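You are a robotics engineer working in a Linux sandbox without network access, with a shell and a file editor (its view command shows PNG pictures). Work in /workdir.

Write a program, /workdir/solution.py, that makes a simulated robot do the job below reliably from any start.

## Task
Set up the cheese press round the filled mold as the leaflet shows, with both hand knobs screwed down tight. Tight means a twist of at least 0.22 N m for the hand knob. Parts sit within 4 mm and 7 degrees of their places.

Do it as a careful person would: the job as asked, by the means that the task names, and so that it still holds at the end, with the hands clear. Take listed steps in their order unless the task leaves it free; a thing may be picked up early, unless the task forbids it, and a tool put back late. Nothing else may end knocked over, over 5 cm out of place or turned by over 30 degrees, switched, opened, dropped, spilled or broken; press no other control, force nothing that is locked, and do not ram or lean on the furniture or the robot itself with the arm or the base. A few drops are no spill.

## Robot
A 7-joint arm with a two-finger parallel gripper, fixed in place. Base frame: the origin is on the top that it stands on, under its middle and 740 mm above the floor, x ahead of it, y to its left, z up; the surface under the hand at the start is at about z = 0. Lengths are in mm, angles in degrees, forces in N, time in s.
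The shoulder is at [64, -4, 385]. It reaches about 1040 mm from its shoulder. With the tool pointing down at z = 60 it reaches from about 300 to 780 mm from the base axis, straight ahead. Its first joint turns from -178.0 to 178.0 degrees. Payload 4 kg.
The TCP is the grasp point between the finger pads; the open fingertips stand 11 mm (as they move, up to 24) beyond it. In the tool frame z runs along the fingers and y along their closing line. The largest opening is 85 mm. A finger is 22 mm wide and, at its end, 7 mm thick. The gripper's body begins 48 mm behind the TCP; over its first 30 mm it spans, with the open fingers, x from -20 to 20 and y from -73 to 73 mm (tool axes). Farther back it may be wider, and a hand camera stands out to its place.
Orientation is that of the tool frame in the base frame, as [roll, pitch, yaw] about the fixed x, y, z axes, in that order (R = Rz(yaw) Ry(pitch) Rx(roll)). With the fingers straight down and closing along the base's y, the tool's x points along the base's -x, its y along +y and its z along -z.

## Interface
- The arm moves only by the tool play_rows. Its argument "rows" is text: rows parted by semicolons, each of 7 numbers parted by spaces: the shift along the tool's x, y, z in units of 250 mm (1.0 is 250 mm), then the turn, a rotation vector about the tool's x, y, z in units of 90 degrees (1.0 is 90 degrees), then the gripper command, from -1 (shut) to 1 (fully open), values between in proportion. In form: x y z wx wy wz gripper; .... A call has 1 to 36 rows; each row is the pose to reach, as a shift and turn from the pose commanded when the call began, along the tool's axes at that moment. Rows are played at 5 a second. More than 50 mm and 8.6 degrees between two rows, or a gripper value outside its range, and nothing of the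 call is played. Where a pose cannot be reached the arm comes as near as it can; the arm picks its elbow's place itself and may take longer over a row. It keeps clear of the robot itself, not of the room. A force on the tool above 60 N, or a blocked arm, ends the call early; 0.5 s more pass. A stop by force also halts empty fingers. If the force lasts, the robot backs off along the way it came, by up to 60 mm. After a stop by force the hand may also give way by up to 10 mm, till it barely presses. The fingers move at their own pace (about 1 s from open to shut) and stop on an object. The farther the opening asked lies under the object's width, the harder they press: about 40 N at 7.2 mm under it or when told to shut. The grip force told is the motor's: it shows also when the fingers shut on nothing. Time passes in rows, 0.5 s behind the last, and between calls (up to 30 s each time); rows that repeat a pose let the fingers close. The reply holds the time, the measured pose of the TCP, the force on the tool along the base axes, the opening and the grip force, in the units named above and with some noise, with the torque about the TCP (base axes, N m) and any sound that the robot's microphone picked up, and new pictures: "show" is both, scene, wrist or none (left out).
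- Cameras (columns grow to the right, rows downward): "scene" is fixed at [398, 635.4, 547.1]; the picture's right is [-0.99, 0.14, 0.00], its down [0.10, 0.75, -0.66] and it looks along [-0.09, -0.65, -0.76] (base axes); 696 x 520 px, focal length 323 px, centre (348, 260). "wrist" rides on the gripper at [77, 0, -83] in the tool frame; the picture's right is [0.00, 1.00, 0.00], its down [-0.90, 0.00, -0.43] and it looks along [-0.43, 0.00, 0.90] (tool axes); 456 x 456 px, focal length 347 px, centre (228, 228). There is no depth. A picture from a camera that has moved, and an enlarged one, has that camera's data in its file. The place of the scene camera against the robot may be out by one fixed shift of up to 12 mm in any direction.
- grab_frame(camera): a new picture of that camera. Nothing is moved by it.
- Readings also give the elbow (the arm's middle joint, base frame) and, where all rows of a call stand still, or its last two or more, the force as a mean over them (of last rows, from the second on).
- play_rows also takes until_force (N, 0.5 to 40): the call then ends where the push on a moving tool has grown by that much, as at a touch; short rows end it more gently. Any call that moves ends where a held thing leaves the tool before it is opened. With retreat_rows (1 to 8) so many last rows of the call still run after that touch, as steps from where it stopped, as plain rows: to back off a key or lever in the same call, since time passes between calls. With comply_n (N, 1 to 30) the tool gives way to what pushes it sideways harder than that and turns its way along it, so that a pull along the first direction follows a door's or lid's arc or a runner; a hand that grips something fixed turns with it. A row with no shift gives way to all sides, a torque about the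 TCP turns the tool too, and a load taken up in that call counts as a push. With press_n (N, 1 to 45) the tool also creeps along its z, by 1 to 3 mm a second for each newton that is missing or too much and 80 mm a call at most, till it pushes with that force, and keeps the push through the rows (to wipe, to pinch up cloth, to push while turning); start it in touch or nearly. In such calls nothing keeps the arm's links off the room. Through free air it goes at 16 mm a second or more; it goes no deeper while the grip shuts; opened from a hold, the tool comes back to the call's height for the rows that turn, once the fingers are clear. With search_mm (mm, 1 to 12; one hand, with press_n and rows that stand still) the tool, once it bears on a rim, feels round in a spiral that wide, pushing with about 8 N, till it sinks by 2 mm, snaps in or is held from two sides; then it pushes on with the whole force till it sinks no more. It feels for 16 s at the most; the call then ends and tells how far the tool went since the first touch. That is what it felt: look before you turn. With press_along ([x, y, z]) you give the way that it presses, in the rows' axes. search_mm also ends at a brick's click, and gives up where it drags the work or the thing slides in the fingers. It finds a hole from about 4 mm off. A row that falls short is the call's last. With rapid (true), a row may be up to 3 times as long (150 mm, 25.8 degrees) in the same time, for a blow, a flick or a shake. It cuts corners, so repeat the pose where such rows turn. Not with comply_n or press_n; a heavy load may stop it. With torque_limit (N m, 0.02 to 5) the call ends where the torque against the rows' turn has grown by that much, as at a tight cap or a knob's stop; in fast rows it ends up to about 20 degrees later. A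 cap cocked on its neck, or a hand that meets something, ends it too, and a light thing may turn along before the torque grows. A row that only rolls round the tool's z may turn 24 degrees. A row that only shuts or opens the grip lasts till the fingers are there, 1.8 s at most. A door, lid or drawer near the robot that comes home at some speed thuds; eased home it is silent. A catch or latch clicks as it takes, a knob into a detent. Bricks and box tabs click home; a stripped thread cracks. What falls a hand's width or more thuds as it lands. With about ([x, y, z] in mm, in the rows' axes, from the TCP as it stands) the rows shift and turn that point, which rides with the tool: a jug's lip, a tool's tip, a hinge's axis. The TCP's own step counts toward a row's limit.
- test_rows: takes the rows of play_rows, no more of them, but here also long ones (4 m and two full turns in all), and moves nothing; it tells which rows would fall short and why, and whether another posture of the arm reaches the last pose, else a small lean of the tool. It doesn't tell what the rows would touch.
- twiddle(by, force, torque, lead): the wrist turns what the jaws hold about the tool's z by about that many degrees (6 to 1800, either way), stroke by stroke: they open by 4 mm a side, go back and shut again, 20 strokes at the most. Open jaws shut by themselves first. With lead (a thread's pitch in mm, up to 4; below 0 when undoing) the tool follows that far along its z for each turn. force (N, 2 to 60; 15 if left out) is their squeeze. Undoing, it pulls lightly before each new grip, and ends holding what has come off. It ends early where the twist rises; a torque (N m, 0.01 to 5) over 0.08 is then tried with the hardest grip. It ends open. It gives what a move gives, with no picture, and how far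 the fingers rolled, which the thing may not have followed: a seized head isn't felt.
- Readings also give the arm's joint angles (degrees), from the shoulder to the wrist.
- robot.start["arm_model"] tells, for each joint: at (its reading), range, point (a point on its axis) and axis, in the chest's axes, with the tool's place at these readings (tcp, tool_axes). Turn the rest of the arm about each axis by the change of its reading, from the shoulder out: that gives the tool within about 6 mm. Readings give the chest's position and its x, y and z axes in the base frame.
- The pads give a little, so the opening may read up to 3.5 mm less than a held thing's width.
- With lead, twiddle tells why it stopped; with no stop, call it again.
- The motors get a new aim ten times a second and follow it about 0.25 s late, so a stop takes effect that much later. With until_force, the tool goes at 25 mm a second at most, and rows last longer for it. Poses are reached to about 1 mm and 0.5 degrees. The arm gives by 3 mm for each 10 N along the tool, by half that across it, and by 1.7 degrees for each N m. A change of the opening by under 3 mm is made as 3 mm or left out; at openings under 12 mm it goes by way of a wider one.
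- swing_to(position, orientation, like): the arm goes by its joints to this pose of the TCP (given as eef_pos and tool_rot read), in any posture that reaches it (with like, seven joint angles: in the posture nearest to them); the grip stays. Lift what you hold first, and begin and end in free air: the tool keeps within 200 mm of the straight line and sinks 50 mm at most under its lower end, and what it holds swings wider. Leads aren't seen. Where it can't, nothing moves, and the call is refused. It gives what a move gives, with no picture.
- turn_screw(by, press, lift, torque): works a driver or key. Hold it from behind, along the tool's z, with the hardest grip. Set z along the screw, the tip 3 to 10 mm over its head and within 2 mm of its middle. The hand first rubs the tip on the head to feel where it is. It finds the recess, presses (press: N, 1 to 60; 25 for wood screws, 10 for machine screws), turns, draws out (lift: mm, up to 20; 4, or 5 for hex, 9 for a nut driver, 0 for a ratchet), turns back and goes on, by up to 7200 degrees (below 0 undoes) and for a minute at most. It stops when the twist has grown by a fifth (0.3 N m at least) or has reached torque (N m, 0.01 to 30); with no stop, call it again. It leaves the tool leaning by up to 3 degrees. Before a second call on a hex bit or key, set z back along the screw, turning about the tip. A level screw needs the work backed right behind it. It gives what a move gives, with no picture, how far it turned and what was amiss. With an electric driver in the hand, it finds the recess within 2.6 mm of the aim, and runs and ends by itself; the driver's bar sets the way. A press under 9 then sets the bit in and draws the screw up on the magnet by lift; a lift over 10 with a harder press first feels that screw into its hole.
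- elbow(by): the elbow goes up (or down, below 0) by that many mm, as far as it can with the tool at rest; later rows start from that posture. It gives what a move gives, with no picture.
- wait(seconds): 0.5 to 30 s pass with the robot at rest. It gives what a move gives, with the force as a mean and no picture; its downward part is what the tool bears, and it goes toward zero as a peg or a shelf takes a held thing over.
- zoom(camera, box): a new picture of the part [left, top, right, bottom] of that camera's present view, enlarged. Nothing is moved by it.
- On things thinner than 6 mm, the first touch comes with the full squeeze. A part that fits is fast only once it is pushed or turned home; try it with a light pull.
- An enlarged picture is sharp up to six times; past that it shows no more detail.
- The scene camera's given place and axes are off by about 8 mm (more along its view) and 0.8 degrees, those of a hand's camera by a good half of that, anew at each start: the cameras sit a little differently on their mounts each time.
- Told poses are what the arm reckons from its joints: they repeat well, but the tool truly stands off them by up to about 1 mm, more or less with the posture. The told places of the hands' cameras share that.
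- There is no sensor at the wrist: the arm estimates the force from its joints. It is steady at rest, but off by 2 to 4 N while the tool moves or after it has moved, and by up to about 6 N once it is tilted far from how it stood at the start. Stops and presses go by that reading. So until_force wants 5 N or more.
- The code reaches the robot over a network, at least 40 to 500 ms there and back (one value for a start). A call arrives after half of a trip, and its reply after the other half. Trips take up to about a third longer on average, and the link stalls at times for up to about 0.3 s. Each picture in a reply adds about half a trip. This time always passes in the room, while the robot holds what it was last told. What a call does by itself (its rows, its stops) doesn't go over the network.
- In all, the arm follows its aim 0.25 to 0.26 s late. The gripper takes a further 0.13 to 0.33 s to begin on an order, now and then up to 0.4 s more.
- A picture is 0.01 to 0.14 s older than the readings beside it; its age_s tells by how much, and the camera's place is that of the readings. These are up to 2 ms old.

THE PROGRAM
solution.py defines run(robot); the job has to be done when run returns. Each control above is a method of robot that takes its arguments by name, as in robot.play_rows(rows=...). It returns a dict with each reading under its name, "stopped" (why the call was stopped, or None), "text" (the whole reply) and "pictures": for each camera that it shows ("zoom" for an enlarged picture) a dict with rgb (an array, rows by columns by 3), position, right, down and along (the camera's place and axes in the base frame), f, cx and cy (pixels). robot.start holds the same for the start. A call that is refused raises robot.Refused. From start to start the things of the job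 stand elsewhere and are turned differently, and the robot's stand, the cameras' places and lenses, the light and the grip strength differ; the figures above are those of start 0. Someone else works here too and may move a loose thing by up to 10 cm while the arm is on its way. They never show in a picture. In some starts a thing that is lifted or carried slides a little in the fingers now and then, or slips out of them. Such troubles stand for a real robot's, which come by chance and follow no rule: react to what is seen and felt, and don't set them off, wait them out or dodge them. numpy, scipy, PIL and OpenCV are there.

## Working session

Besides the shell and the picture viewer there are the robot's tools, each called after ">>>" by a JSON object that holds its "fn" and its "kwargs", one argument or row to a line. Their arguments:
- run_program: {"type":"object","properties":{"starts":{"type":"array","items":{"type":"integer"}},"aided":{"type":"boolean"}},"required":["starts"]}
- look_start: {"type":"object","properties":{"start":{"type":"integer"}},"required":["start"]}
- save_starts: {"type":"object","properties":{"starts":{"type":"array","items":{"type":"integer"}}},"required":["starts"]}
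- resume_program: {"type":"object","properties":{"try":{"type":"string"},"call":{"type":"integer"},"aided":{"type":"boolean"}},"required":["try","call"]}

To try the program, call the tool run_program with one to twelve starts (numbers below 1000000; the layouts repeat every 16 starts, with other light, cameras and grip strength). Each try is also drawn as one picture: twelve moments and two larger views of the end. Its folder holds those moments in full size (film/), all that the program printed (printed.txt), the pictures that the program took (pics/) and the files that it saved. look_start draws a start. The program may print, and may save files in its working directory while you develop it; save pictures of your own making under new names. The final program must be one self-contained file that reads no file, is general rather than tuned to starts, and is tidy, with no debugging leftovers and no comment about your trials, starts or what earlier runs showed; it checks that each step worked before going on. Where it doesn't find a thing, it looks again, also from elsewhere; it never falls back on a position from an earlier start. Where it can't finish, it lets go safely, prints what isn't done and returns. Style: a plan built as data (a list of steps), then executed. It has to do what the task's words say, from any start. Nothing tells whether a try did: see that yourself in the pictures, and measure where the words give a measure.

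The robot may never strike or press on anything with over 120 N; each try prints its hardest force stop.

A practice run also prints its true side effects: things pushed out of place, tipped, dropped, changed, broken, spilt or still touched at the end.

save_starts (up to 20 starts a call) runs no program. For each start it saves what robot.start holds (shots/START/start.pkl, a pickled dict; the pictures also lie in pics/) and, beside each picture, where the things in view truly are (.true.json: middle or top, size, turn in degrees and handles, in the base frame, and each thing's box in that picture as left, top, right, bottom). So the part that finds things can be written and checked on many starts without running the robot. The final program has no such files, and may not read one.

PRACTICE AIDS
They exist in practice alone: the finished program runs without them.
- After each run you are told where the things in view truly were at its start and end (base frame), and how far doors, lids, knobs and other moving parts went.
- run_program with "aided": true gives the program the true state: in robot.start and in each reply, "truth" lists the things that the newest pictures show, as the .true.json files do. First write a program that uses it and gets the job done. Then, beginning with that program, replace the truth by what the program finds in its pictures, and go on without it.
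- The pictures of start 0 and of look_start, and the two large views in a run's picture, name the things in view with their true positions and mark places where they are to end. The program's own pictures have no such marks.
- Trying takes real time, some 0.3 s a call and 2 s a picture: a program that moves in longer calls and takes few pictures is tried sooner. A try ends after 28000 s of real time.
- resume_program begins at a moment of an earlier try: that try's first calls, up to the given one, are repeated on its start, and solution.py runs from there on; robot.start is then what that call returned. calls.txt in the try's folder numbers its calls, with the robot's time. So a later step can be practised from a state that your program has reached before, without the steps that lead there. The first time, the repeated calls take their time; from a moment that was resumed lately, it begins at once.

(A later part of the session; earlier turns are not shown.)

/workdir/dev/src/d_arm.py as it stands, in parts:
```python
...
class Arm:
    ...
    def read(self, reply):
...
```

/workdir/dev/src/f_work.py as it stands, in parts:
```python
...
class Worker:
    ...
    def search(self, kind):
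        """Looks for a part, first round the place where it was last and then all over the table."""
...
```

```bash
cd /workdir/dev && tail -c +29001 src/f_work.py; cat build.sh hooks.py x_drop.py ed.py ev.sh seg.sh
```

```text
line(arm.raised(4))
        arm.feel(arm.raised(step.entry + 20 - self.foot()), 9.0, 3.0)
        note("lifted off", self.foot(), arm.force)
        if self.foot() < step.entry + 5:
            arm.line(arm.raised(-3))
        return self.foot() > step.entry + 2

    def inspect(self, step, thing):
        """Looks at a part that was just let go. Gives it as seen, and whether it sits at its place."""
        room, kind = self.room, step.kind
        view = self.look()
        self.check_press(view)
        if kind is FOLLOWER:
            view.keep_only(apply(room.fitted[-1].pose, spokes(32) * 45.5 + MOLD.height * UP))
        place = origin(room.board @ shift([step.place, 0, step.seat]))
        poses = shift([[*origin(thing.pose)[:2], place[2]], place]) @ turn(vec(z=thing.heading))
        seen = max((fit_thing([view], Thing(kind, pose), pose, (1, 1, 0.3, 0.3, 0.3, 1.0 * (kind is BAR)), 2.0)
                    for pose in poses), key=lambda t: t.score)
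        error = np.linalg.norm(origin(seen.pose) - place)
        note("placed", seen.score, colour_share(view, seen), origin(seen.pose) - place, origin(seen.pose) - origin(poses[0]), angle_between(seen.pose[:3, 2], UP))
        return seen, seen.score > 0.3 and colour_share(view, seen) > 0.4 and error < TOLERANCE

    def add_part(self, step):
        arm, kind = self.arm, step.kind
        self.fetch(kind)
        seated = self.lower_onto(step, self.bring_over(step))
        if not seated and self.holds(kind) and self.lift_off(step):
            raise Setback(f"the {kind.name} did not go down to its place")
        held, tool = self.held, arm.pose
        seen, in_place = self.inspect(step, self.let_go())
        if in_place or seated and self.retakes == 2:
            self.room.fitted.append(seen)
            return
        self.retakes += 1
        arm.feel(tool, 9.0)
        arm.grip(0)
        self.held = held
        self.lift_off(step)
        raise Setback(f"the {kind.name} does not sit at its place")

    # ------------------------------------------------------------ the knobs

    def hand_height(self, knob):
        return knob.pose[2, 3] + KNOB.grip_floor + fingertip(KNOB.grip_width)

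    def screw(self, knob, distance):
        """Screws down the knob between the open fingers. Gives whether it came tight, and after how far."""
        arm, done = self.arm, 0.0
        for _ in range(6):
            arm.swivel_to(WOUND_BACK)
            upright = righting(-arm.aim[:3, 2]) @ arm.aim
            goal = shift([*origin(knob.pose)[:2], self.hand_height(knob)] - origin(upright)) @ upright
            if np.linalg.norm(origin(goal) - origin(arm.pose)) > 0.8:
                arm.line(goal)
            degrees = np.clip((distance - done) / THREAD_PITCH * 360, 30, 720)
            reply = arm.call("twiddle", by=float(degrees), force=20, torque=TIGHT, lead=THREAD_PITCH)
            advance = abs(reply["fingers rolled"]) / 360 * THREAD_PITCH
            done += advance
            knob.pose[2, 3] -= advance
            note("twiddle", reply["fingers rolled"], knob.pose[2, 3], reply["stopped"], origin(arm.pose) - origin(knob.pose))
            if reply["stopped"] or done > distance - 0.2:
                break
        return "twist" in (reply["stopped"] or ""), done

    def leave_knob(self):
        self.arm.grip(KNOB.grip_width + 20)
        self.arm.line(self.arm.backed(HOVER))
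        self.arm.raise_elbow()

    def start_thread(self):
        """Turns the held knob on its rod under a light push. Gives the angle, or 0 if a pull lifts it off."""
        arm = self.arm
        axis = shift(origin(arm.pose @ self.held.pose))
        rolls = np.linspace(0, 160, 23)[1:]
        arm.call("play_rows", rows=arm.rows(axis @ turn(vec(z=-rolls)) @ inverse(axis) @ arm.aim), press_n=6)
        before = self.foot()
        note("started", rolls[-1], before, arm.force, arm.joints)
        arm.feel(arm.raised(6), 8.0, 1.5)
        note("pulled", self.foot(), arm.force)
        return rolls[-1] * (self.foot() < before + 1.2)

    def add_knob(self, step):
        arm = self.arm
        self.fetch(KNOB)
        seated = self.lower_onto(step, self.bring_over(step))
        if not self.holds(KNOB):
            raise Setback("the hand knob has left the fingers")
        turned = self.start_thread() if seated and self.foot() > step.seat - 4.5 else 0.0
        if not turned and self.lift_off(step):
            raise Setback("the hand knob did not take the thread")
        knob = Thing(KNOB, self.room.board @ shift([step.place, 0, THREAD_START - turned / 360 * THREAD_PITCH]))
        self.held = None
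        self.room.fitted.append(knob)
        arm.grip(KNOB.grip_width + 20)
        self.screw(knob, knob.pose[2, 3] - THREAD_END - 1.0)
        self.leave_knob()

    def take_knob(self, knob):
        """Brings the open fingers round a knob on its rod."""
        arm = self.arm
        arm.opening = KNOB.grip_width + 20
        poses = shift([*origin(knob.pose)[:2], self.hand_height(knob)]) @ stance(np.arange(0, 360, 15.0))
        hovers = shift(HOVER * UP) @ poses
        free = self.room_for(hovers, self.balls(), spare=5) > 10
        k = self.travel_to_any(hovers, np.where(free, np.abs(self.swivels(poses) - WOUND_BACK), np.inf))
        view = self.look()
        seen = fit_thing([view], knob, knob.pose, (0.3, 0.3, 3, 0, 0, 0), 2.0)
        note("knob", seen.score, origin(seen.pose) - origin(knob.pose))
        if seen.score < 0.35:
            self.follow_press()
            raise Setback("the hand knob is not where it was")
        if not arm.feel(poses[k], 9.0):
            raise Setback("the fingers did not get round the hand knob")

    def tighten(self, step):
        """Screws the knobs down in turn, so that the bar stays level, till both are tight."""
        knobs = [t for t in self.room.fitted if t.kind is KNOB]
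        was_tight = False
        for count in range(12):
            knob = knobs[(count + 1) % 2]
            self.take_knob(knob)
            tight, advance = self.screw(knob, 1.25 * THREAD_PITCH)
            self.leave_knob()
            if tight and was_tight and advance < 0.06 * THREAD_PITCH:
                return
            was_tight = tight
        raise Setback("the hand knobs did not come tight")

    def stand_clear(self, step=None):
        """Puts down whatever is in the hand, and brings the hand up."""
        arm = self.arm
        if self.held:
            try:
                self.grip.next_tilt, self.misfits = 0, TRIES
                self.set_aside()
            except Setback:
                for _ in range(3):
                    if not arm.feel(arm.raised(-170), 7.0):
                        break
                self.let_go()
        arm.feel(arm.raised(60), 12.0)

    # ------------------------------------------------------------ setbacks

    def recover(self):
        """Takes stock of the hand after a setback and brings it up clear."""
        arm = self.arm
        arm.call("wait", seconds=1.0)
        self.misfits += 1
        if self.held and not self.holds(self.held.kind):
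            self.last_place = origin(arm.pose @ self.held.pose)
            self.tumbled.add(self.held.kind)
            note("LOST", self.held.kind.name, origin(arm.pose @ self.held.pose))
            arm.grip(self.held.kind.grip_width + 14)
            self.held = None
        for _ in range(4):
            if self.room.clearance(moved_balls(arm.pose, self.balls())) > 10 or not arm.feel(arm.raised(30), 10.0):
                break
        arm.raise_elbow()

    def carry_out(self, step):
        """Does a step, with fresh tries after setbacks. Gives whether it is done."""
        fitted, self.retakes = len(self.room.fitted), 0
        for _ in range(TRIES):
            try:
                if len(self.room.fitted) == fitted:
                    getattr(self, step.action)(step)
                return True
            except (Setback, self.robot.Refused):
                self.recover()
        return False


def run(robot):
    worker = Worker(robot)
    for index, step in enumerate(PLAN):
        note("STEP", step.words)
        if not worker.carry_out(step):
            worker.carry_out(PLAN[-1])
            print("Not done: " + "; ".join(s.words for s in PLAN[index:-1] or PLAN[-1:]) + ".")
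            return
    print("The cheese press is set up and both hand knobs are tight.")
#!/bin/sh
cd /workdir/dev; cat src/[a-z]_*.py hooks.py "$@" > ../solution.py; python3 -m py_compile ../solution.py; rm -rf ../__pycache__; date

# ---- development hooks
import pickle as _pk, time as _time, traceback as _tb
from PIL import Image as _Im
np.set_printoptions(precision=2, suppress=True, linewidth=220)
_D = dict(n=0, t=0, calls=0, rec=[], log=open('calls.log', 'w'))
_N = open('notes.log', 'w')
def note(*a):
    print('[%.0f c%d p%d]' % (_D['t'], _D['calls'], _D['n']), *[round(float(x), 2) if isinstance(x, (float, np.floating)) else x for x in a], file=_N, flush=True)
class _Spy:
    def __init__(s, r): s._r = r; s.start = r.start; s.Refused = r.Refused
    def __getattr__(s, n):
        def f(**k):
            try: r = getattr(s._r, n)(**k)
            except s.Refused as e: note('REFUSED', n, str(e)[:200]); raise
            _D['calls'] += 1; _D['t'] = r.get('time', _D['t'])
            extra = [l for l in r['text'].split('\n') if l.split(':')[0] not in ('time','eef_pos','tool_rot','contact_force','ft_torque','gripper_width','finger_force','joint angles','elbow','chest position','chest axes',"joints allow a turn about the tool's z of")]
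            print(_D['calls'], n, {a: (b if a != 'rows' else b.count(';') + 1) for a, b in k.items()}, *[r.get(x) for x in ('time','eef_pos','tool_rot','contact_force','ft_torque','gripper_width','finger_force','joint angles')], extra, file=_D['log'], flush=True)
            if n == 'play_rows' and [e for e in extra if 'as much as was asked' not in e and 'mean force' not in e]: note('   !', [e[:130] for e in extra])
            if n == 'test_rows' and 'every row' not in r['text']: note('   test', r['text'][r['text'].find('('):][:130])
            for c, p in r['pictures'].items(): _D['n'] += 1; _D['pic'] = p; _D['truth'] = r.get('truth')
            return r
        return f
_look = Worker.look
def _spy_look(self, *a, **k):
    v = _look(self, *a, **k); v.n = _D['n']; v.raw = _D['pic']['rgb']; v.ov = v.raw.copy()
    import sys
    _D['rec'].append(dict(n=v.n, camera=v.camera, truth=_D.get('truth'), pic={a: b for a, b in _D['pic'].items() if a != 'rgb'}, mount=self.mount, tool=v.tool, width=self.arm.width, by=sys._getframe(1).f_code.co_name + '/' + sys._getframe(2).f_code.co_name, board=self.room.board, leaflet=self.room.leaflet, held=self.held and (self.held.kind.name, self.held.pose.copy()), loose=[(t.kind.name, t.pose.copy()) for t in self.room.loose], fitted=[(t.kind.name, t.pose.copy()) for t in self.room.fitted]))
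    _D.setdefault('views', []).append(v)
    for old in _D['views'][:-14]: _save(old)
    del _D['views'][:-14]
    return v
def _save(v):
    im = v.ov.copy(); edge = cv2.morphologyEx(np.uint8(v.clear > .5), cv2.MORPH_GRADIENT, np.ones((2, 2), np.uint8)) > 0; im[edge] = (255, 255, 0)
    cv2.putText(im, str(v.n), (8, 24), 0, .7, (255, 255, 255), 2); _Im.fromarray(im).save('v%03d.jpg' % v.n, quality=90)
Worker.look = _spy_look
_fit = fit
def fit(views, edges_of, *a, **k):
    r = _fit(views, edges_of, *a, **k)
    for v in views:
        if hasattr(v, 'ov'):
            if len(views) > 1: v.ov = v.raw.copy()
            e, px, _ = trace(v, edges_of, r[0], v.camera @ r[1])
            for u in px[e.seen & (sample(v.clear, px) > .5)]: cv2.circle(v.ov, tuple(int(c) for c in u * 16), 13, (255, 0, 255), -1, cv2.LINE_AA, 4)
    if len(views) > 1: note('calib', r[2], origin(r[0]), bearing(r[0][:3, 0]), origin(r[1]), rotation_vector(r[1]))
    return r
_survey = Worker.survey
def _spy_survey(self, step=None):
    _survey(self); r = self.room
    note('survey', r.wall, origin(inverse(r.board) @ r.leaflet), [(t.kind.name[-6:], *origin(t.pose)[:2].round().astype(int).tolist(), round(float(t.score), 2)) for t in r.loose])
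Worker.survey = _spy_survey
_co = Worker.carry_out
def _spy_co(self, step):
    T = lambda t: t and (t.kind.name, t.pose, t.score); r = self.room
    _pk.dump(dict(index=PLAN.index(step), arm={k: v for k, v in vars(self.arm).items() if k != 'robot'}, room=dict(vars(r), loose=[T(t) for t in r.loose], fitted=[T(t) for t in r.fitted]), held=T(self.held), rest={k: v for k, v in vars(self).items() if k not in ('robot', 'arm', 'room', 'held', 'overviews', 'grip', 'tumbled')}), open('state%03d.pkl' % _D['calls'], 'wb'))
    return _co(self, step)
Worker.carry_out = _spy_co
def resumed(robot, file):
    s = _pk.load(open(file, 'rb')); K = {k.name: k for k in PARTS}; T = lambda t: t and Thing(K[t[0]], t[1], t[2])
    w = Worker.__new__(Worker); w.robot = robot; w.arm = Arm.__new__(Arm); vars(w.arm).update(s['arm'], robot=robot); w.room = Room()
    vars(w.room).update(s['room'], loose=[T(t) for t in s['room']['loose']], fitted=[T(t) for t in s['room']['fitted']]); vars(w).update(s['rest'], held=T(s['held']), overviews=[], grip=None, tumbled=set())
    return w, s['index']
_sb = Setback.__init__
def _spy_sb(self, *a): note('SETBACK', *a); _sb(self, *a)
Setback.__init__ = _spy_sb
_run = run
def run(robot):
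    t0 = _time.process_time()
    try: _run(_Spy(robot))
    except Exception: print(_tb.format_exc()[-500:]); note('CRASH', _tb.format_exc()[-900:])
    finally:
        for v in _D.get('views', []): _save(v)
        _pk.dump(_D['rec'], open('rec.pkl', 'wb')); note('cpu', _time.process_time() - t0)

# ---- test: let parts fall from a leaning hand, once a step
_bo = Worker.bring_over; _dropped = set()
def _drop_first(self, step):
    rs = np.random.RandomState(int(abs(self.room.table[0, 3] * 1000)) % 100000 + PLAN.index(step))
    if step.kind.tilts and step not in _dropped and rs.rand() < (0.9 if step.kind is KNOB else 0.45):
        _dropped.add(step)
        spots = self.free_spots(step.kind)[:10]
        which, headings = grid(np.arange(len(spots)), np.arange(0, 360, 30.0))
        poses = shift(spots[which] + 105 * UP) @ stance(headings, 0 * headings + rs.choice([-55, -45, 40]))
        free = self.room_for(poses, self.balls(), spare=10) > 20
        self.travel_to_any(poses, np.where(free, which + rs.rand(len(which)) * 3, np.inf))
        self.arm.grip(WIDE)
        raise Setback("TEST DROP")
    _dropped.add(step)
    return _bo(self, step)
Worker.bring_over = _drop_first
"""sub(file, old, new): exact, unique replacement; between(file, first, upto, new): replaces a span."""
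def _p(f): 
    import glob; return glob.glob('/workdir/dev/src/%s_*.py'%f)[0] if len(f)==1 else '/workdir/dev/'+f
def sub(f,old,new):
    s=open(_p(f)).read(); assert s.count(old)==1,(f,s.count(old),old[:70]); open(_p(f),'w').write(s.replace(old,new))
def between(f,a,b,new):
    s=open(_p(f)).read(); assert s.count(a)==1,(f,s.count(a),a); i=s.index(a); j=s.index(b,i+1) if b else len(s); open(_p(f),'w').write(s[:i]+new+s[j:])
#!/bin/sh
# unusual events of the given run folders
for d in "$@"; do echo "== $d $(tail -1 $d/notes.log | cut -c1-30)"; grep -E "SETBACK|LOST|REFUSED|CRASH|   !|searched|gripped.*False" $d/notes.log | grep -v "it sank and bears" | cut -c1-${W:-190} | head -${H:-14}; done
#!/bin/sh
# seg.sh rundir firstpic lastpic
grep -vE "STEP|survey" /workdir/runs/$1/notes.log | awk -v x=$2 -v y=$3 '{split($3,a,/[p\]]/); if (a[2]>=x && a[2]<=y) print}' | tr -s ' ' | cut -c1-${W:-150}
```

```bash
cd /workdir/runs && ls | tail -30; cat ../dev/fake.py; cat ../dev/rep.py; head -c 600 $(ls -d 015* | head -1)/calls.log
```

```text
014_start33
014_start35
014_start36
014_start39
014_start42
014_start44
014_start45
014_start46
014_start47
014_start8
015_start48
015_start49
015_start50
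015_start51
015_start52
015_start53
015_start54
015_start55
015_start57
015_start58
015_start61
015_start63
016_start57
016_start64
016_start67
016_start69
016_start71
016_start74
016_start76
016_start78
"""Offline planner check on the true layouts with an ideal arm."""
import sys, pickle, json, time, glob
exec(''.join(open(f).read() for f in sorted(glob.glob('/workdir/dev/src/[a-z]_*.py'))))
np.set_printoptions(precision=0, suppress=True, linewidth=200)
def note(*a): pass
NM={'whey pan':PAN,'filled cheese mold':MOLD,'follower':FOLLOWER,'pusher block':PUSHER,'pressure bar':BAR,'press spring':SPRING,'thrust collar':COLLAR,'hand knob':KNOB}
class Fake:
    def __init__(s,start):
        s.start=start; s.pose=shift(start['eef_pos']); s.pose[:3,:3]=Rotation.from_euler('xyz',start['tool_rot'],degrees=True).as_matrix(); s.t=0; s.w=85; s.minc=99; s.first=True
    def test_rows(s,rows): return {'text':'every row is in reach'}
    def play_rows(s,rows,**k):
        a=np.array([[float(x) for x in r.split()] for r in rows.split(';')]); assert len(a)<=36
        P=s.pose@shift(a[:,:3]*250)@turn(a[:,3:6]*90); Q=np.concatenate([[s.pose],P]); d=inverse(Q[:-1])@Q[1:]
        assert np.linalg.norm(origin(d),axis=1).max()<50 and np.linalg.norm(rotation_vector(d),axis=1).max()<8.6,(np.linalg.norm(origin(d),axis=1),np.linalg.norm(rotation_vector(d),axis=1))
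        s.pose=P[-1]; s.t+=len(a)*.2+.7; s.w=(a[-1,6]+1)*42.5
        if s.worker.target is not None and s.w<1: s.w=s.worker.target.grip_width
        return dict(eef_pos=list(origin(s.pose)),tool_rot=list(Rotation.from_matrix(s.pose[:3,:3]).as_euler('xyz',degrees=True)),gripper_width=s.w,contact_force=[0,0,0],elbow=[0,0,0],stopped=None,text='',time=s.t,**{'joint angles':[0,0,0,0,0,0,s.worker.arm.polar(s.pose)[3]]})
def world(i):
    s=pickle.load(open(f'/workdir/shots/{i}/start.pkl','rb'))
    T=[json.load(open(f'/workdir/shots/{j}/pics/000_{c}.true.json'))['things'] for j in (i%16,i%16+16) for c in ('scene','wrist')]
    b=[t for t in sum(T,[]) if t['name']=='cheese press base'][0]
    f=Fake(s); w=Worker(f); f.worker=w; w.target=None
    w.room.board=nudge([*b['centre'][:2],0,0,0,b['yaw']]); w.room.wall=455; w.room.table=w.room.board
    lf=[t for t in sum(T,[]) if t['name']=='cheese press leaflet']
    w.lf=nudge([*lf[0]['centre'][:2],0,0,0,lf[0]['yaw']])@shift([0,-96,0]) if lf else w.room.board@shift([290,218,0])
    w.all=[Thing(NM[t['name']],nudge([*t['centre'][:2],0,0,0,t['yaw']]),1) for t in T[0] if t['name'] in NM]
    return f,w
if __name__=='__main__':
  for i in map(int,sys.argv[1:]):
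    f,w=world(i); t0=time.time(); out=[]
    class V: tool=np.eye(4)
    w.look=lambda *a:V(); w.measure=w.examine=lambda t:None; w.check_grip=w.check_press=lambda v:True
    scan=lambda v,k,p,*a:Thing(k,p[0],1); fit_thing=lambda v,t,*a:Thing(t.kind,t.pose,1); colour_share=lambda *a:1
    try:
        for sw,le in ((-110,-25),(-40,-5),(40,-15),(110,-25)): w.aim_at(origin(w.room.board)+[0,0,60],410.,sw,le)
        for sp in LOOKOUTS[:2]: w.aim_at(w.lookout(sp),540.)
        w.room.leaflet=w.lf; w.room.loose=w.all
        import os
        if os.environ.get('TUMBLE'):
            rs=np.random.RandomState(i)
            for t in w.all:
                if t.kind.tilts: t.pose=resting(t.kind,t.middle,rs.uniform(0,360),rs.choice(t.kind.tilts+t.kind.tilts[-1:]))
        og=w.arm.grip
        def grip(o):
            if o==0:
                p=w.arm.polar(w.arm.pose); l=np.hypot(*p[4:])
                if l>1: out.append('t%d>%d '%(angle_between(w.grip.thing[:3,2],UP)+.5,w.grip.next_tilt)+'%s r%.0f lean%.0f sw%.0f d%.0f'%(w.target.name[-6:],p[0],l,p[3],np.linalg.norm(w.arm.elbow_and_wrist(w.arm.pose)[1]-w.arm.shoulder)))
            og(o)
        w.arm.grip=grip
        for st in PLAN:
            if not st.kind: continue
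            w.target=st.kind; w.fetch(st.kind); import dataclasses; w.lower_onto(dataclasses.replace(st,past=0),w.bring_over(st)); w.room.fitted.append(w.let_go())
    except Setback as e: out.append('FAIL %s: %s'%(w.target and w.target.name,e))
    print(i,'t%.0f cpu%.0f'%(f.t,time.time()-t0),out,flush=True)
"""Replay helpers: views of a recorded run."""
import sys, pickle, glob, json
exec(''.join(open(f).read() for f in sorted(glob.glob('/workdir/dev/src/[a-z]_*.py'))))
from PIL import Image
np.set_printoptions(precision=2, suppress=True, linewidth=200)
def note(*a): print(*a)
KINDS={k.name:k for k in (PAN,MOLD,FOLLOWER,PUSHER,BAR,SPRING,COLLAR,KNOB,BOARD)}
def rundir(r): return glob.glob('/workdir/runs/%03d_*'%r)[0] if isinstance(r,int) else '/workdir/runs/%03d_start%d'%r
_c={}
def recs(r):
    if r not in _c:
        d=rundir(r); R={x['n']:x for x in pickle.load(open(d+'/rec.pkl','rb'))}
        fs=sorted(glob.glob(d+'/pics/*_wrist.json')); J=[np.array(json.load(open(f))['position']) for f in fs]; j=0
        for n,x in R.items():
            while j<len(fs) and np.abs(J[j]-x['pic']['position']).max()>.06: j+=1
            x['file']=fs[j][:-4]+'png' if j<len(fs) else None; j+=1
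        _c[r]=R
    return _c[r]
def view(r,n,margin=4):
    x=recs(r)[n]; rgb=np.array(Image.open(x['file']).convert('RGB')); v=View(dict(x['pic'],rgb=rgb),x['mount']); v.tool=x['tool']; v.camera=x.get('camera',v.camera); v.raw=rgb; v.x=x
    cover_hand(v,x['width'],margin)
    return v
def tile(v,things,c,half=110,size=600):
    """crop round world point c with the things' edges"""
    u=v.project(np.array([c]))[0]; k=size/(2*half); M=np.float32([[k,0,size/2-k*u[0]],[0,k,size/2-k*u[1]]])
    im=cv2.warpAffine(v.raw,M,(size,size),flags=cv2.INTER_CUBIC)
    g=max(1,min(3.,140/np.percentile(im,90).clip(1))); im=np.uint8(np.clip(im*g,0,255))
    for t,col in zip(things,[(255,0,255),(0,255,255),(255,255,0)]*5):
        e,px,_=trace(v,outline(t.kind),t.pose)
        for p in px[e.seen&(sample(v.clear,px)>.5)]: cv2.circle(im,tuple(int(a) for a in (M@[*p,1])*16),20,col,-1,cv2.LINE_AA,4)
    return im
def sheet(ims,cols=3):
    ims=list(ims); ims+=[ims[0]*0]*(-len(ims)%cols); Image.fromarray(np.vstack([np.hstack(ims[i:i+cols]) for i in range(0,len(ims),cols)])).save('/tmp/a.png')
1 grab_frame {'camera': 'scene'} None None None None None None None None ['taken']
2 test_rows {'rows': 21} None None None None None None None None ['every row is in reach']
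3 play_rows {'rows': 23} 7.5 [395.4, 369.9, 378.4] [180.0, -14.9, 45.1] [-0.1, -1.9, -0.4] [0.15, -0.11, -0.17] 85.3 0.1 [64.2, 17.6, 21.6, 93.6, -8.0, 55.2, 4.5] []
4 grab_frame {'camera': 'wrist'} None None None None None None None None ['taken']
5 test_rows {'rows': 16} None None None None None None None None ['every row is in reach']
6 play_rows {'rows': 17} 12.6 [341.5, 377.9, 362.5] [-180.0, -25.2, -44.9] [0.2, -1.1,
```

```bash
cd /workdir/runs && cat > ../dev/t_joints.py <<'E'
import re,sys,glob,numpy as np
np.set_printoptions(precision=0, suppress=True, linewidth=200)
for d in sorted(sum([glob.glob(a) for a in sys.argv[1:]],[])):
    J=[]
    for l in open(d+'/calls.log'):
        m=re.search(r'\[((?:-?[\d.]+, ){6}-?[\d.]+)\]',l)
        if m: J.append([float(x) for x in m.group(1).split(',')])
    J=np.array(J); inw=np.degrees(np.arcsin(np.sin(np.radians(J[:,5]))*np.cos(np.radians(J[:,4]))))
    print(d,'j5',J[:,4].min(),J[:,4].max(),'j6',J[:,5].min(),J[:,5].max(),'j7',J[:,6].min(),J[:,6].max(),'inward lowest',np.sort(inw)[:5])
E
python3 ../dev/t_joints.py '015_*' '016_*' '014_*'; python3 - <<'E'
import pickle
s=pickle.load(open('/workdir/shots/0/start.pkl','rb')); print(s['arm_model'])
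E
```

```text
014_start11 j5 -42.1 32.2 j6 -87.3 84.9 j7 -164.1 93.5 inward lowest [-79. -74. -74. -73. -72.]
014_start32 j5 -29.2 38.7 j6 -2.2 83.5 j7 -146.3 102.5 inward lowest [-2. -2.  2.  5.  5.]
014_start33 j5 -20.2 9.1 j6 44.3 87.9 j7 -92.8 113.3 inward lowest [43. 44. 45. 48. 50.]
014_start35 j5 -19.7 27.4 j6 51.2 72.0 j7 -124.5 119.1 inward lowest [51. 52. 58. 59. 62.]
014_start36 j5 -135.3 36.0 j6 -92.4 95.0 j7 -138.2 154.5 inward lowest [-36. -33. -32. -32.  -7.]
014_start39 j5 -30.8 8.8 j6 51.4 86.4 j7 -105.6 128.5 inward lowest [50. 51. 59. 59. 59.]
014_start42 j5 -9.3 66.8 j6 -18.3 90.9 j7 -124.1 86.7 inward lowest [-8. -8. -8. -8. -1.]
014_start44 j5 -35.4 37.4 j6 0.3 73.3 j7 -150.6 117.1 inward lowest [0. 0. 1. 1. 3.]
014_start45 j5 -9.5 0.3 j6 44.4 86.8 j7 -99.2 107.8 inward lowest [44. 44. 44. 44. 44.]
014_start46 j5 -30.0 23.1 j6 5.0 97.3 j7 -146.4 107.9 inward lowest [ 5.  5.  8. 10. 10.]
014_start47 j5 -27.0 21.3 j6 50.8 74.2 j7 -118.9 121.6 inward lowest [50. 51. 58. 60. 61.]
014_start8 j5 -100.5 100.3 j6 -3.8 106.7 j7 -175.7 124.0 inward lowest [-4. -4. -3. -3. -3.]
015_start48 j5 -31.5 52.9 j6 -3.4 87.5 j7 -147.8 111.3 inward lowest [-2.  9. 10. 10. 10.]
015_start49 j5 -63.4 7.1 j6 -10.8 87.2 j7 -164.0 114.6 inward lowest [-5. -5. -3. -3. -1.]
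015_start50 j5 -38.8 38.8 j6 -8.7 71.7 j7 -151.9 119.3 inward lowest [-7. -7. -4. -2. -1.]
015_start51 j5 -46.7 109.5 j6 -14.2 73.9 j7 -159.4 57.0 inward lowest [-12. -12.  -9.  -9.  -9.]
015_start52 j5 -38.8 25.0 j6 -24.1 79.8 j7 -167.5 108.5 inward lowest [-24. -22. -22. -20.  -7.]
015_start53 j5 -53.7 28.2 j6 -18.7 73.1 j7 -138.0 114.0 inward lowest [-13. -13. -13.  -8.  -1.]
015_start54 j5 -51.0 10.5 j6 -12.2 84.3 j7 -158.4 113.7 inward lowest [-8. -8. -8. -8. -4.]
015_start55 j5 -48.3 35.9 j6 11.3 83.6 j7 -151.4 97.3 inward lowest [ 9.  9.  9. 11. 11.]
015_start57 j5 -51.0 23.5 j6 1.9 99.9 j7 -156.9 124.6 inward lowest [2. 2. 5. 5. 6.]
015_start58 j5 -58.3 17.0 j6 -14.7 89.1 j7 -153.4 118.4 inward lowest [-14. -14.  -9.  -3.  -3.]
015_start61 j5 -36.3 43.3 j6 -61.6 100.6 j7 -161.5 96.4 inward lowest [-61. -54. -54. -52. -50.]
015_start63 j5 -37.4 21.9 j6 -5.4 73.3 j7 -173.7 150.0 inward lowest [-5. -5. -4. -4. -3.]
016_start57 j5 -92.2 123.2 j6 -46.5 110.0 j7 -175.4 170.5 inward lowest [-43. -42. -42. -39. -37.]
016_start64 j5 -43.8 158.6 j6 -79.6 104.8 j7 -175.4 125.0 inward lowest [-80. -79. -75. -75. -70.]
016_start67 j5 -47.2 105.2 j6 -40.0 78.0 j7 -129.1 79.5 inward lowest [-40. -40. -38. -37. -37.]
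016_start69 j5 -76.0 171.9 j6 -105.4 72.7 j7 -175.3 167.1 inward lowest [-19. -17. -17. -17. -17.]
016_start71 j5 -153.1 169.9 j6 -65.5 106.8 j7 -153.7 151.6 inward lowest [-41. -40. -40. -37. -36.]
016_start74 j5 -49.1 51.7 j6 -13.9 89.5 j7 -172.6 135.3 inward lowest [-14. -14.  -9.  -4.  -4.]
016_start76 j5 -172.4 71.0 j6 -112.2 80.5 j7 -149.5 172.6 inward lowest [-72. -67. -66. -66. -65.]
016_start78 j5 -33.6 157.7 j6 -67.3 111.9 j7 -175.3 117.5 inward lowest [-36. -36. -35. -35. -34.]
{'at': [41.21, 25.91, -8.13, 85.72, 3.8, 68.67, 130.09], 'range': [[-175.0, 175.0], [-126.0, 126.0], [-175.0, 175.0], [2.0, 145.0], [-175.0, 175.0], [-117.0, 117.0], [-175.0, 175.0]], 'point': [[60.0, 0.0, -128.3], [63.5, -4.0, 0.0], [136.9, 51.7, 189.3], [201.3, 116.5, 378.9], [321.5, 269.2, 303.4], [384.9, 344.8, 264.8], [384.7, 344.9, 97.3]], 'axis': [[0.0, 0.0, 1.0], [-0.6588, 0.7523, 0.0], [-0.3288, -0.2879, -0.8994], [-0.7479, 0.661, 0.0618], [-0.5997, -0.7126, 0.3642], [-0.7651, 0.6439, 0.0], [0.0003, 0.0004, 1.0]], 'slides': [False, False, False, False, False, False, False], 'tcp': [384.7, 344.8, -44.7], 'tool_axes': [[-1.0, -0.0001, 0.0003], [-0.0001, 1.0, -0.0004], [-0.0003, -0.0004, -1.0]]}
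```

```bash
cd /workdir/runs && for s in 69 71; do echo == $s; python3 - $s <<'E'
import re,sys
prev=None;n=0
for l in open('/workdir/runs/016_start%s/calls.log'%sys.argv[1]):
    m=re.search(r'\[((?:-?[\d.]+, ){6}-?[\d.]+)\]',l)
    if m:
        J=[float(x) for x in m.group(1).split(',')]
        if abs(J[4])>70 or J[5]<-25:
            a=re.findall(r'\[[^\]]*\]',l)
            if prev is None or max(abs(x-y) for x,y in zip(J,prev))>15: print(l.split()[0],l.split()[1],a[0],a[1],J); n+=1
            prev=J
    if n>22: break
E
done; grep -n "test" 016_start69/notes.log | head -3; grep -m2 "test_rows.*short" 016_start69/calls.log | cut -c1-900; grep -n "pos\|name" /dev/null; head -5 016_start69/calls.txt
```

```text
== 69
90 elbow [281.0, -371.7, 105.2] [179.8, -45.0, 0.2] [-104.3, 56.0, -20.1, 120.0, -76.0, 29.4, 167.1]
186 elbow [400.5, -291.5, 105.2] [179.7, -54.9, 0.3] [-80.7, 61.4, -9.2, 130.6, 65.0, -51.2, 17.4]
188 play_rows [436.2, -306.1, 293.1] [-179.8, -15.2, -44.9] [-5.0, 25.3, 46.2, 106.4, 152.4, -42.9, -160.6]
191 play_rows [540.4, -44.9, 145.2] [180.0, 5.1, 75.1] [17.2, 45.6, 31.1, 98.1, 155.8, -44.3, -81.1]
234 play_rows [551.7, -124.4, 145.3] [-180.0, 5.0, -59.8] [20.2, 68.8, 75.9, 90.2, 112.2, -81.8, -175.1]
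237 play_rows [529.0, -86.9, 96.0] [-179.8, 0.0, -30.2] [28.2, 69.5, 71.3, 102.1, 107.3, -68.6, -143.0]
245 play_rows [345.7, 114.3, 274.0] [-179.7, 0.4, 14.8] [83.1, 41.0, 97.0, 123.7, 136.1, -69.9, -130.3]
254 play_rows [548.9, -265.1, 145.3] [179.9, 4.9, 45.1] [3.8, 63.3, 61.6, 81.2, 127.9, -67.8, -72.3]
307 play_rows [528.2, -338.0, 144.9] [-179.6, 4.7, -74.7] [-6.2, 86.8, 100.1, 73.0, 90.1, -105.4, -175.3]
310 play_rows [519.9, -296.3, 96.5] [180.0, 0.7, -30.3] [3.5, 87.2, 92.2, 85.5, 93.2, -92.8, -128.1]
318 play_rows [345.4, -57.1, 272.1] [-180.0, -0.3, -15.1] [43.0, 67.3, 120.3, 126.8, 126.2, -98.1, -102.4]
327 play_rows [441.1, 407.1, 98.1] [179.9, 0.4, 45.0] [82.4, 86.8, 91.9, 83.4, 93.3, -92.4, -133.9]
336 play_rows [480.0, 388.5, 105.0] [-179.9, 40.1, 120.0] [85.7, 97.8, 100.5, 58.6, 117.9, -92.7, -85.6]
340 elbow [480.0, 388.6, 104.9] [-180.0, 40.1, 120.0] [77.6, 75.4, 45.2, 58.3, 171.9, -73.1, -111.4]
342 play_rows [503.2, 386.6, 293.6] [-180.0, -15.0, 45.1] [78.1, 50.3, 74.2, 86.0, 120.4, -69.9, -133.6]
345 play_rows [535.6, 317.4, 150.8] [180.0, 4.9, 104.9] [63.0, 62.2, 57.3, 76.6, 132.3, -68.1, -78.8]
408 elbow [535.8, 317.8, 151.3] [-180.0, 4.8, 104.9] [45.0, 51.9, 17.0, 75.7, 169.4, -55.7, -103.0]
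922 play_rows [535.5, 317.6, 211.2] [-180.0, 5.3, 104.9] [53.2, 49.7, 33.5, 73.2, 158.1, -65.4, -95.1]
== 71
188 play_rows [564.4, 263.3, 69.5] [177.7, -41.9, 16.7] [75.0, 76.6, 59.1, 120.9, -147.0, 44.3, 94.5]
198 play_rows [604.0, 230.5, 155.3] [-180.0, 4.8, -59.8] [51.1, 72.6, 77.4, 73.2, -72.7, 87.2, -40.5]
204 play_rows [580.9, 268.5, 36.5] [179.9, 0.3, 29.9] [55.9, 78.3, 64.5, 76.0, -71.0, 69.1, 43.7]
224 play_rows [572.2, -15.4, 157.0] [-179.9, 4.8, -74.9] [33.3, 69.4, 79.6, 91.4, -71.1, 84.3, -20.3]
227 play_rows [560.5, 26.7, 106.5] [179.9, 0.1, -52.5] [41.5, 72.8, 76.3, 96.7, -73.9, 75.1, -1.5]
319 elbow [552.7, -100.1, 104.3] [179.9, -44.8, 30.0] [-42.0, 54.0, -10.1, 120.8, 68.7, -35.2, -3.0]
321 play_rows [588.4, -95.9, 294.1] [-179.9, -15.1, -14.9] [24.2, 34.0, 53.0, 96.5, 142.9, -50.8, -153.7]
324 play_rows [640.5, -4.0, 145.1] [-179.9, 4.8, 75.1] [18.0, 55.5, 31.9, 74.5, 154.9, -58.4, -89.1]
387 elbow [640.6, -4.4, 145.6] [180.0, 4.8, 75.1] [10.3, 53.1, 16.2, 74.2, 169.9, -55.5, -99.3]
901 play_rows [640.6, -3.3, 205.3] [179.9, 5.2, 74.7] [19.5, 51.2, 35.2, 71.9, 156.2, -65.5, -90.3]
129:[331 c193 p45]    test (row 22: joint 7 at its end (1 is at the shoulder); short by 4.0 mm and 6.0 degrees; another posture of the arm reaches the last p
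130:[331 c194 p45]    test (row 22: joint 7 at its end (1 is at the shoulder); short by 4.0 mm and 6.0 degrees; another posture of the arm reaches the last p
131:[331 c195 p45]    test (row 23: joint 7 at its end (1 is at the shoulder); short by 4.0 mm and 6.0 degrees; another posture of the arm reaches the last p
193 test_rows {'rows': 25} None None None None None None None None ['would fall short: row 22, 23, 24, 25 (row 22: joint 7 at its end (1 is at the shoulder); short by 4.0 mm and 6.0 degrees; another posture of the arm reaches the last pose)']
194 test_rows {'rows': 26} None None None None None None None None ['would fall short: row 22, 23, 24, 25, 26 (row 22: joint 7 at its end (1 is at the shoulder); short by 4.0 mm and 6.0 degrees; another posture of the arm reaches the last pose)']
1 0.1 s grab_frame
2 0.6 s test_rows
3 6.8 s play_rows
4 6.9 s grab_frame
5 7.4 s test_rows
```

```bash
cd /workdir && cat > solution.py <<'E'
import numpy as np
def show(tag, r):
    print(tag, r['time'], r['eef_pos'], r['tool_rot'], r['joint angles'], r['elbow'], r['stopped'], r['text'][-200:].replace('\n', ' | '))
def run(robot):
    s = robot.start
    print(s['eef_pos'], s['tool_rot'], s['joint angles'])
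    for pos, rot in (([436, -306, 400], [180, 0, -40]), ([436, -306, 330], [180, -30, -40]), ([400, -200, 380], [180, 0, -30])):
        try:
            r = robot.swing_to(position=pos, orientation=rot, like=[-40, 20, 0, 100, 0, 60, 0])
            show('swing', r)
        except robot.Refused as e:
            print('refused', e)
E
```

```text
(no output)
```

>>> {"fn": "resume_program", "kwargs": {
  "try": "016_start69",
  "call": 188
}}

```text
start 69: the program ran to its end; ended at 343 s after 3 calls; force stops 0; side effects: none; picture: runs/017_start69/film.png
truly, at the start (base frame, mm): whey pan middle [214.0, 275.0, 10.0], turned -61.0 degrees; filled cheese mold middle [583.0, 56.0, 39.0], turned 25.0 degrees; follower middle [167.0, -230.0, 19.0], turned 151.0 degrees; pusher block middle [331.0, -197.0, 23.0], turned 64.0 degrees; pressure bar middle [470.0, -304.0, 9.0], turned -91.0 degrees; press spring middle [401.0, -177.0, 17.0], turned -105.0 degrees; thrust collar middle [396.0, -281.0, 6.0], turned 156.0 degrees; press spring middle [329.0, -270.0, 17.0], turned -121.0 degrees; thrust collar middle [529.0, -87.0, 6.0], turned 42.0 degrees; hand knob middle [351.0, 434.0, 12.0], turned 168.0 degrees; hand knob middle [440.0, 407.0, 12.0], turned -150.0 degrees; cheese press base middle [360.0, 28.0, 108.0], turned -90.0 degrees
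truly, at the end (base frame, mm): whey pan middle [361.0, 30.0, 43.0], turned -31.0 degrees; filled cheese mold middle [361.0, 28.0, 76.0], turned 100.0 degrees; follower middle [362.0, 28.0, 106.0], turned -111.0 degrees; pusher block middle [363.0, 28.0, 122.0], turned -156.0 degrees; pressure bar middle [361.0, 28.0, 154.0], turned 90.0 degrees; press spring middle [360.0, 118.0, 180.0], turned -58.0 degrees; thrust collar middle [518.0, -296.0, 6.0], turned -28.0 degrees; press spring middle [359.0, -61.0, 180.0], turned -89.0 degrees; thrust collar middle [529.0, -87.0, 6.0], turned 42.0 degrees; hand knob middle [440.0, 407.0, 12.0], turned -150.0 degrees; cheese press leaflet middle [684.0, -272.0, 133.0], turned -90.0 degrees; cheese press base middle [360.0, 28.0, 108.0], turned -90.0 degrees
[436.3, -306.0, 293.2] [-179.8, -15.2, -44.9] [-5.0, 25.3, 46.2, 106.4, 152.4, -42.9, -160.6]
swing 335.6 [436.1, -306.2, 399.9] [179.8, 0.2, -39.9] [-24.8, 25.5, 23.2, 76.2, -9.7, 80.5, 7.7] [224.0, -82.0, 763.9] None ger_force: 0.1 | joint angles: [-24.8, 25.5, 23.2, 76.2, -9.7, 80.5, 7.7] | elbow: [224.0, -82.0, 763.9] | chest position: [-0.1, -0.1, 384.9] | chest axes: [[1.0, 0.0, 0.0], [0.0, 1.0, 0.0], [0.0, 0.0, 1.0]]
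swing 339.3 [435.8, -305.8, 329.5] [179.9, -29.9, -39.7] [-12.1, 12.6, 32.2, 118.1, -20.6, 22.3, 19.3] [152.0, -25.9, 795.2] None _force: 0.0 | joint angles: [-12.1, 12.6, 32.2, 118.1, -20.6, 22.3, 19.3] | elbow: [152.0, -25.9, 795.2] | chest position: [-0.1, -0.1, 384.9] | chest axes: [[1.0, 0.0, 0.0], [0.0, 1.0, 0.0], [0.0, 0.0, 1.0]]
swing 342.5 [400.1, -200.0, 380.1] [-179.9, -0.3, -30.2] [-30.9, 13.3, -0.2, 96.2, -0.1, 70.3, 0.6] [140.1, -54.0, 793.9] None ger_force: 0.0 | joint angles: [-30.9, 13.3, -0.2, 96.2, -0.1, 70.3, 0.6] | elbow: [140.1, -54.0, 793.9] | chest position: [-0.1, -0.1, 384.9] | chest axes: [[1.0, 0.0, 0.0], [0.0, 1.0, 0.0], [0.0, 0.0, 1.0]]
```

```bash
cd /workdir/dev && cat t_pan.py | head -30; cat > t_ex0.py <<'E'
exec(open('rep.py').read())
for d in sorted(glob.glob('/workdir/runs/01[3-6]_*')):
    try: R=pickle.load(open(d+'/rec.pkl','rb'))
    except Exception as e: continue
    ex=[x for x in R if 'examine' in x['by']]
    if not ex: continue
    out=[]
    for x in ex[::2]:
        T=x['truth']; T=T['things'] if isinstance(T,dict) and 'things' in T else T
        out.append(x['n'])
    print(d[-11:],out)
print(x['truth'])
E
python3 t_ex0.py | cut -c1-1500
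```

```text
exec(open('/workdir/dev/t_det.py').read().split("if __name__")[0])
def runs(rs):
    for r in rs:
        for d in sorted(glob.glob('/workdir/runs/%03d_start*'%r)): yield (r,int(d.split('start')[1]))
def tview(r,n):
    v=view(r,n); room=Room(); room.board=v.x['board']; room.leaflet=v.x['leaflet']; room.fitted=[Thing(KINDS[k],p) for k,p in v.x['fitted']]
    for h in room.stand_hulls()+room.press_hulls()+room.backdrop_hulls(): v.cover(h)
    return v
if __name__=='__main__':
    both=bead_edges
    def outer(kind,eye): return both(kind,eye)[:1]
    rows=[]
    for r in runs([13,14]):
        c=0
        for n,x in recs(r).items():
            if x['fitted'] or x['held'] or not ('measure' in x['by'] or 'reach_for' in x['by']): continue
            v=tview(r,n); T=[t for t in truths(x) if t.kind is PAN]
            if not T or np.linalg.norm((T[0].middle-origin(v.tool))[:2])>75: continue
            c+=1
            if c>4: break
            t=T[0]; out=[]
            m=scan(v,PAN,[t.pose],vec(*grid(*[span(7.5,1.5)]*2))+[.4,.7,0],2.2,True)
            out+=[np.linalg.norm((m.middle-t.middle)[:2]),m.score]
            for f,reach in ((both,1.2),(outer,2.5)):
                bead_edges=f; s=fit_on_table([v],m,reach); out+=[np.linalg.norm((s.middle-t.middle)[:2]),s.score]
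            bead_edges=both
            rows.append(['measure' in x['by']]+out)
    rows=np.array(rows)
    for k in (1,0):
        a=rows[rows[:,0]==k,1:]; print(len(a)); print(np.percentile(a,[0,10,50,90,100],axis=0))
014_start11 [70, 72, 77]
014_start32 [41, 43, 50]
014_start36 [97]
014_start46 [30]
/014_start8 [66, 73]
015_start51 [32, 36, 38, 46]
015_start61 [38, 44, 49, 54]
016_start57 [25, 30, 51, 57, 66, 74, 79, 84, 89, 94]
016_start64 [27, 47, 52, 69, 74, 79, 84, 89, 94, 99, 104, 109]
016_start67 [36, 41, 47, 51, 55, 59, 63, 67, 71, 75, 79, 83]
016_start69 [24, 45, 51, 60, 62, 64, 66, 68]
016_start71 [28, 41, 46, 52, 57, 62, 75, 77, 79, 81, 83]
016_start74 [45, 54, 59, 63, 67, 71, 75, 79, 83, 87, 91, 95]
016_start76 [25, 42, 47, 60, 69, 74, 78, 82, 86, 90, 94, 98, 103, 107, 111, 115, 120]
016_start78 [28, 33, 68, 72, 77, 81, 85, 89, 94, 99, 103, 107, 111, 115, 120, 125, 130, 134, 139, 146, 150, 157]
[{'name': 'whey pan', 'centre': [423.0, 309.0, 43.0], 'size': [125.0, 125.0, 20.0], 'yaw': 2.0, 'tilt': 0, 'foot_top_z': [33.0, 53.0]}, {'name': 'filled cheese mold', 'centre': [422.0, 311.0, 76.0], 'size': [101.0, 101.0, 78.0], 'yaw': -32.0, 'tilt': 0, 'foot_top_z': [37.0, 115.0]}, {'name': 'follower', 'centre': [421.0, 310.0, 106.0], 'size': [90.0, 90.0, 38.0], 'yaw': -92.0, 'tilt': 0, 'foot_top_z': [87.0, 125.0]}, {'name': 'pusher block', 'centre': [421.0, 310.0, 122.0], 'size': [49.0, 49.0, 46.0], 'yaw': -165.0, 'tilt': 180, 'foot_top_z': [99.0, 145.0]}, {'name': 'pressure bar', 'centre': [422.0, 310.0, 154.0], 'size': [220.0, 36.0, 18.0], 'yaw': -180.0, 'tilt': 0, 'foot_top_z': [145.0, 163.0]}, {'name': 'press spring', 'centre': [512.0, 311.0, 180.0], 'size': [18.0, 17.0, 34.0], 'yaw': -57.0, 'tilt': 0, 'foot_top_z': [163.0, 197.0]}, {'name': 'thrust collar', 'centre':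 [332.0, 311.0, 202.0], 'size': [28.0, 28.0, 11.0], 'yaw': 151.0, 'tilt': 0, 'foot_top_z': [197.0, 208.0]}, {'name': 'press spring', 'centre': [333.0, 310.0, 180.0], 'size': [18.0, 17.0, 34.0], 'yaw': -171.0, 'tilt': 0, 'foot_top_z': [163.0, 197.0]}, {'name': 'thrust collar', 'centre': [512.0, 310.0, 202.0], 'size': [28.0, 28.0, 11.0], 'yaw': 99.0, 'tilt': 0, 'foot_top_z': [197.0, 208.0]}, {'name': 'hand knob', 'centre': [332.0, 310.0, 220.0], 'size': [41.0, 41.0, 23.0], 'yaw': 101.0, 'tilt': 0, 'foot_top_z': [208.0, 231.0]}, {'name': 'hand knob', 'centre': [181.0, 469.0, 12.0], 'size': [41.0, 41.0, 23.0], 
```

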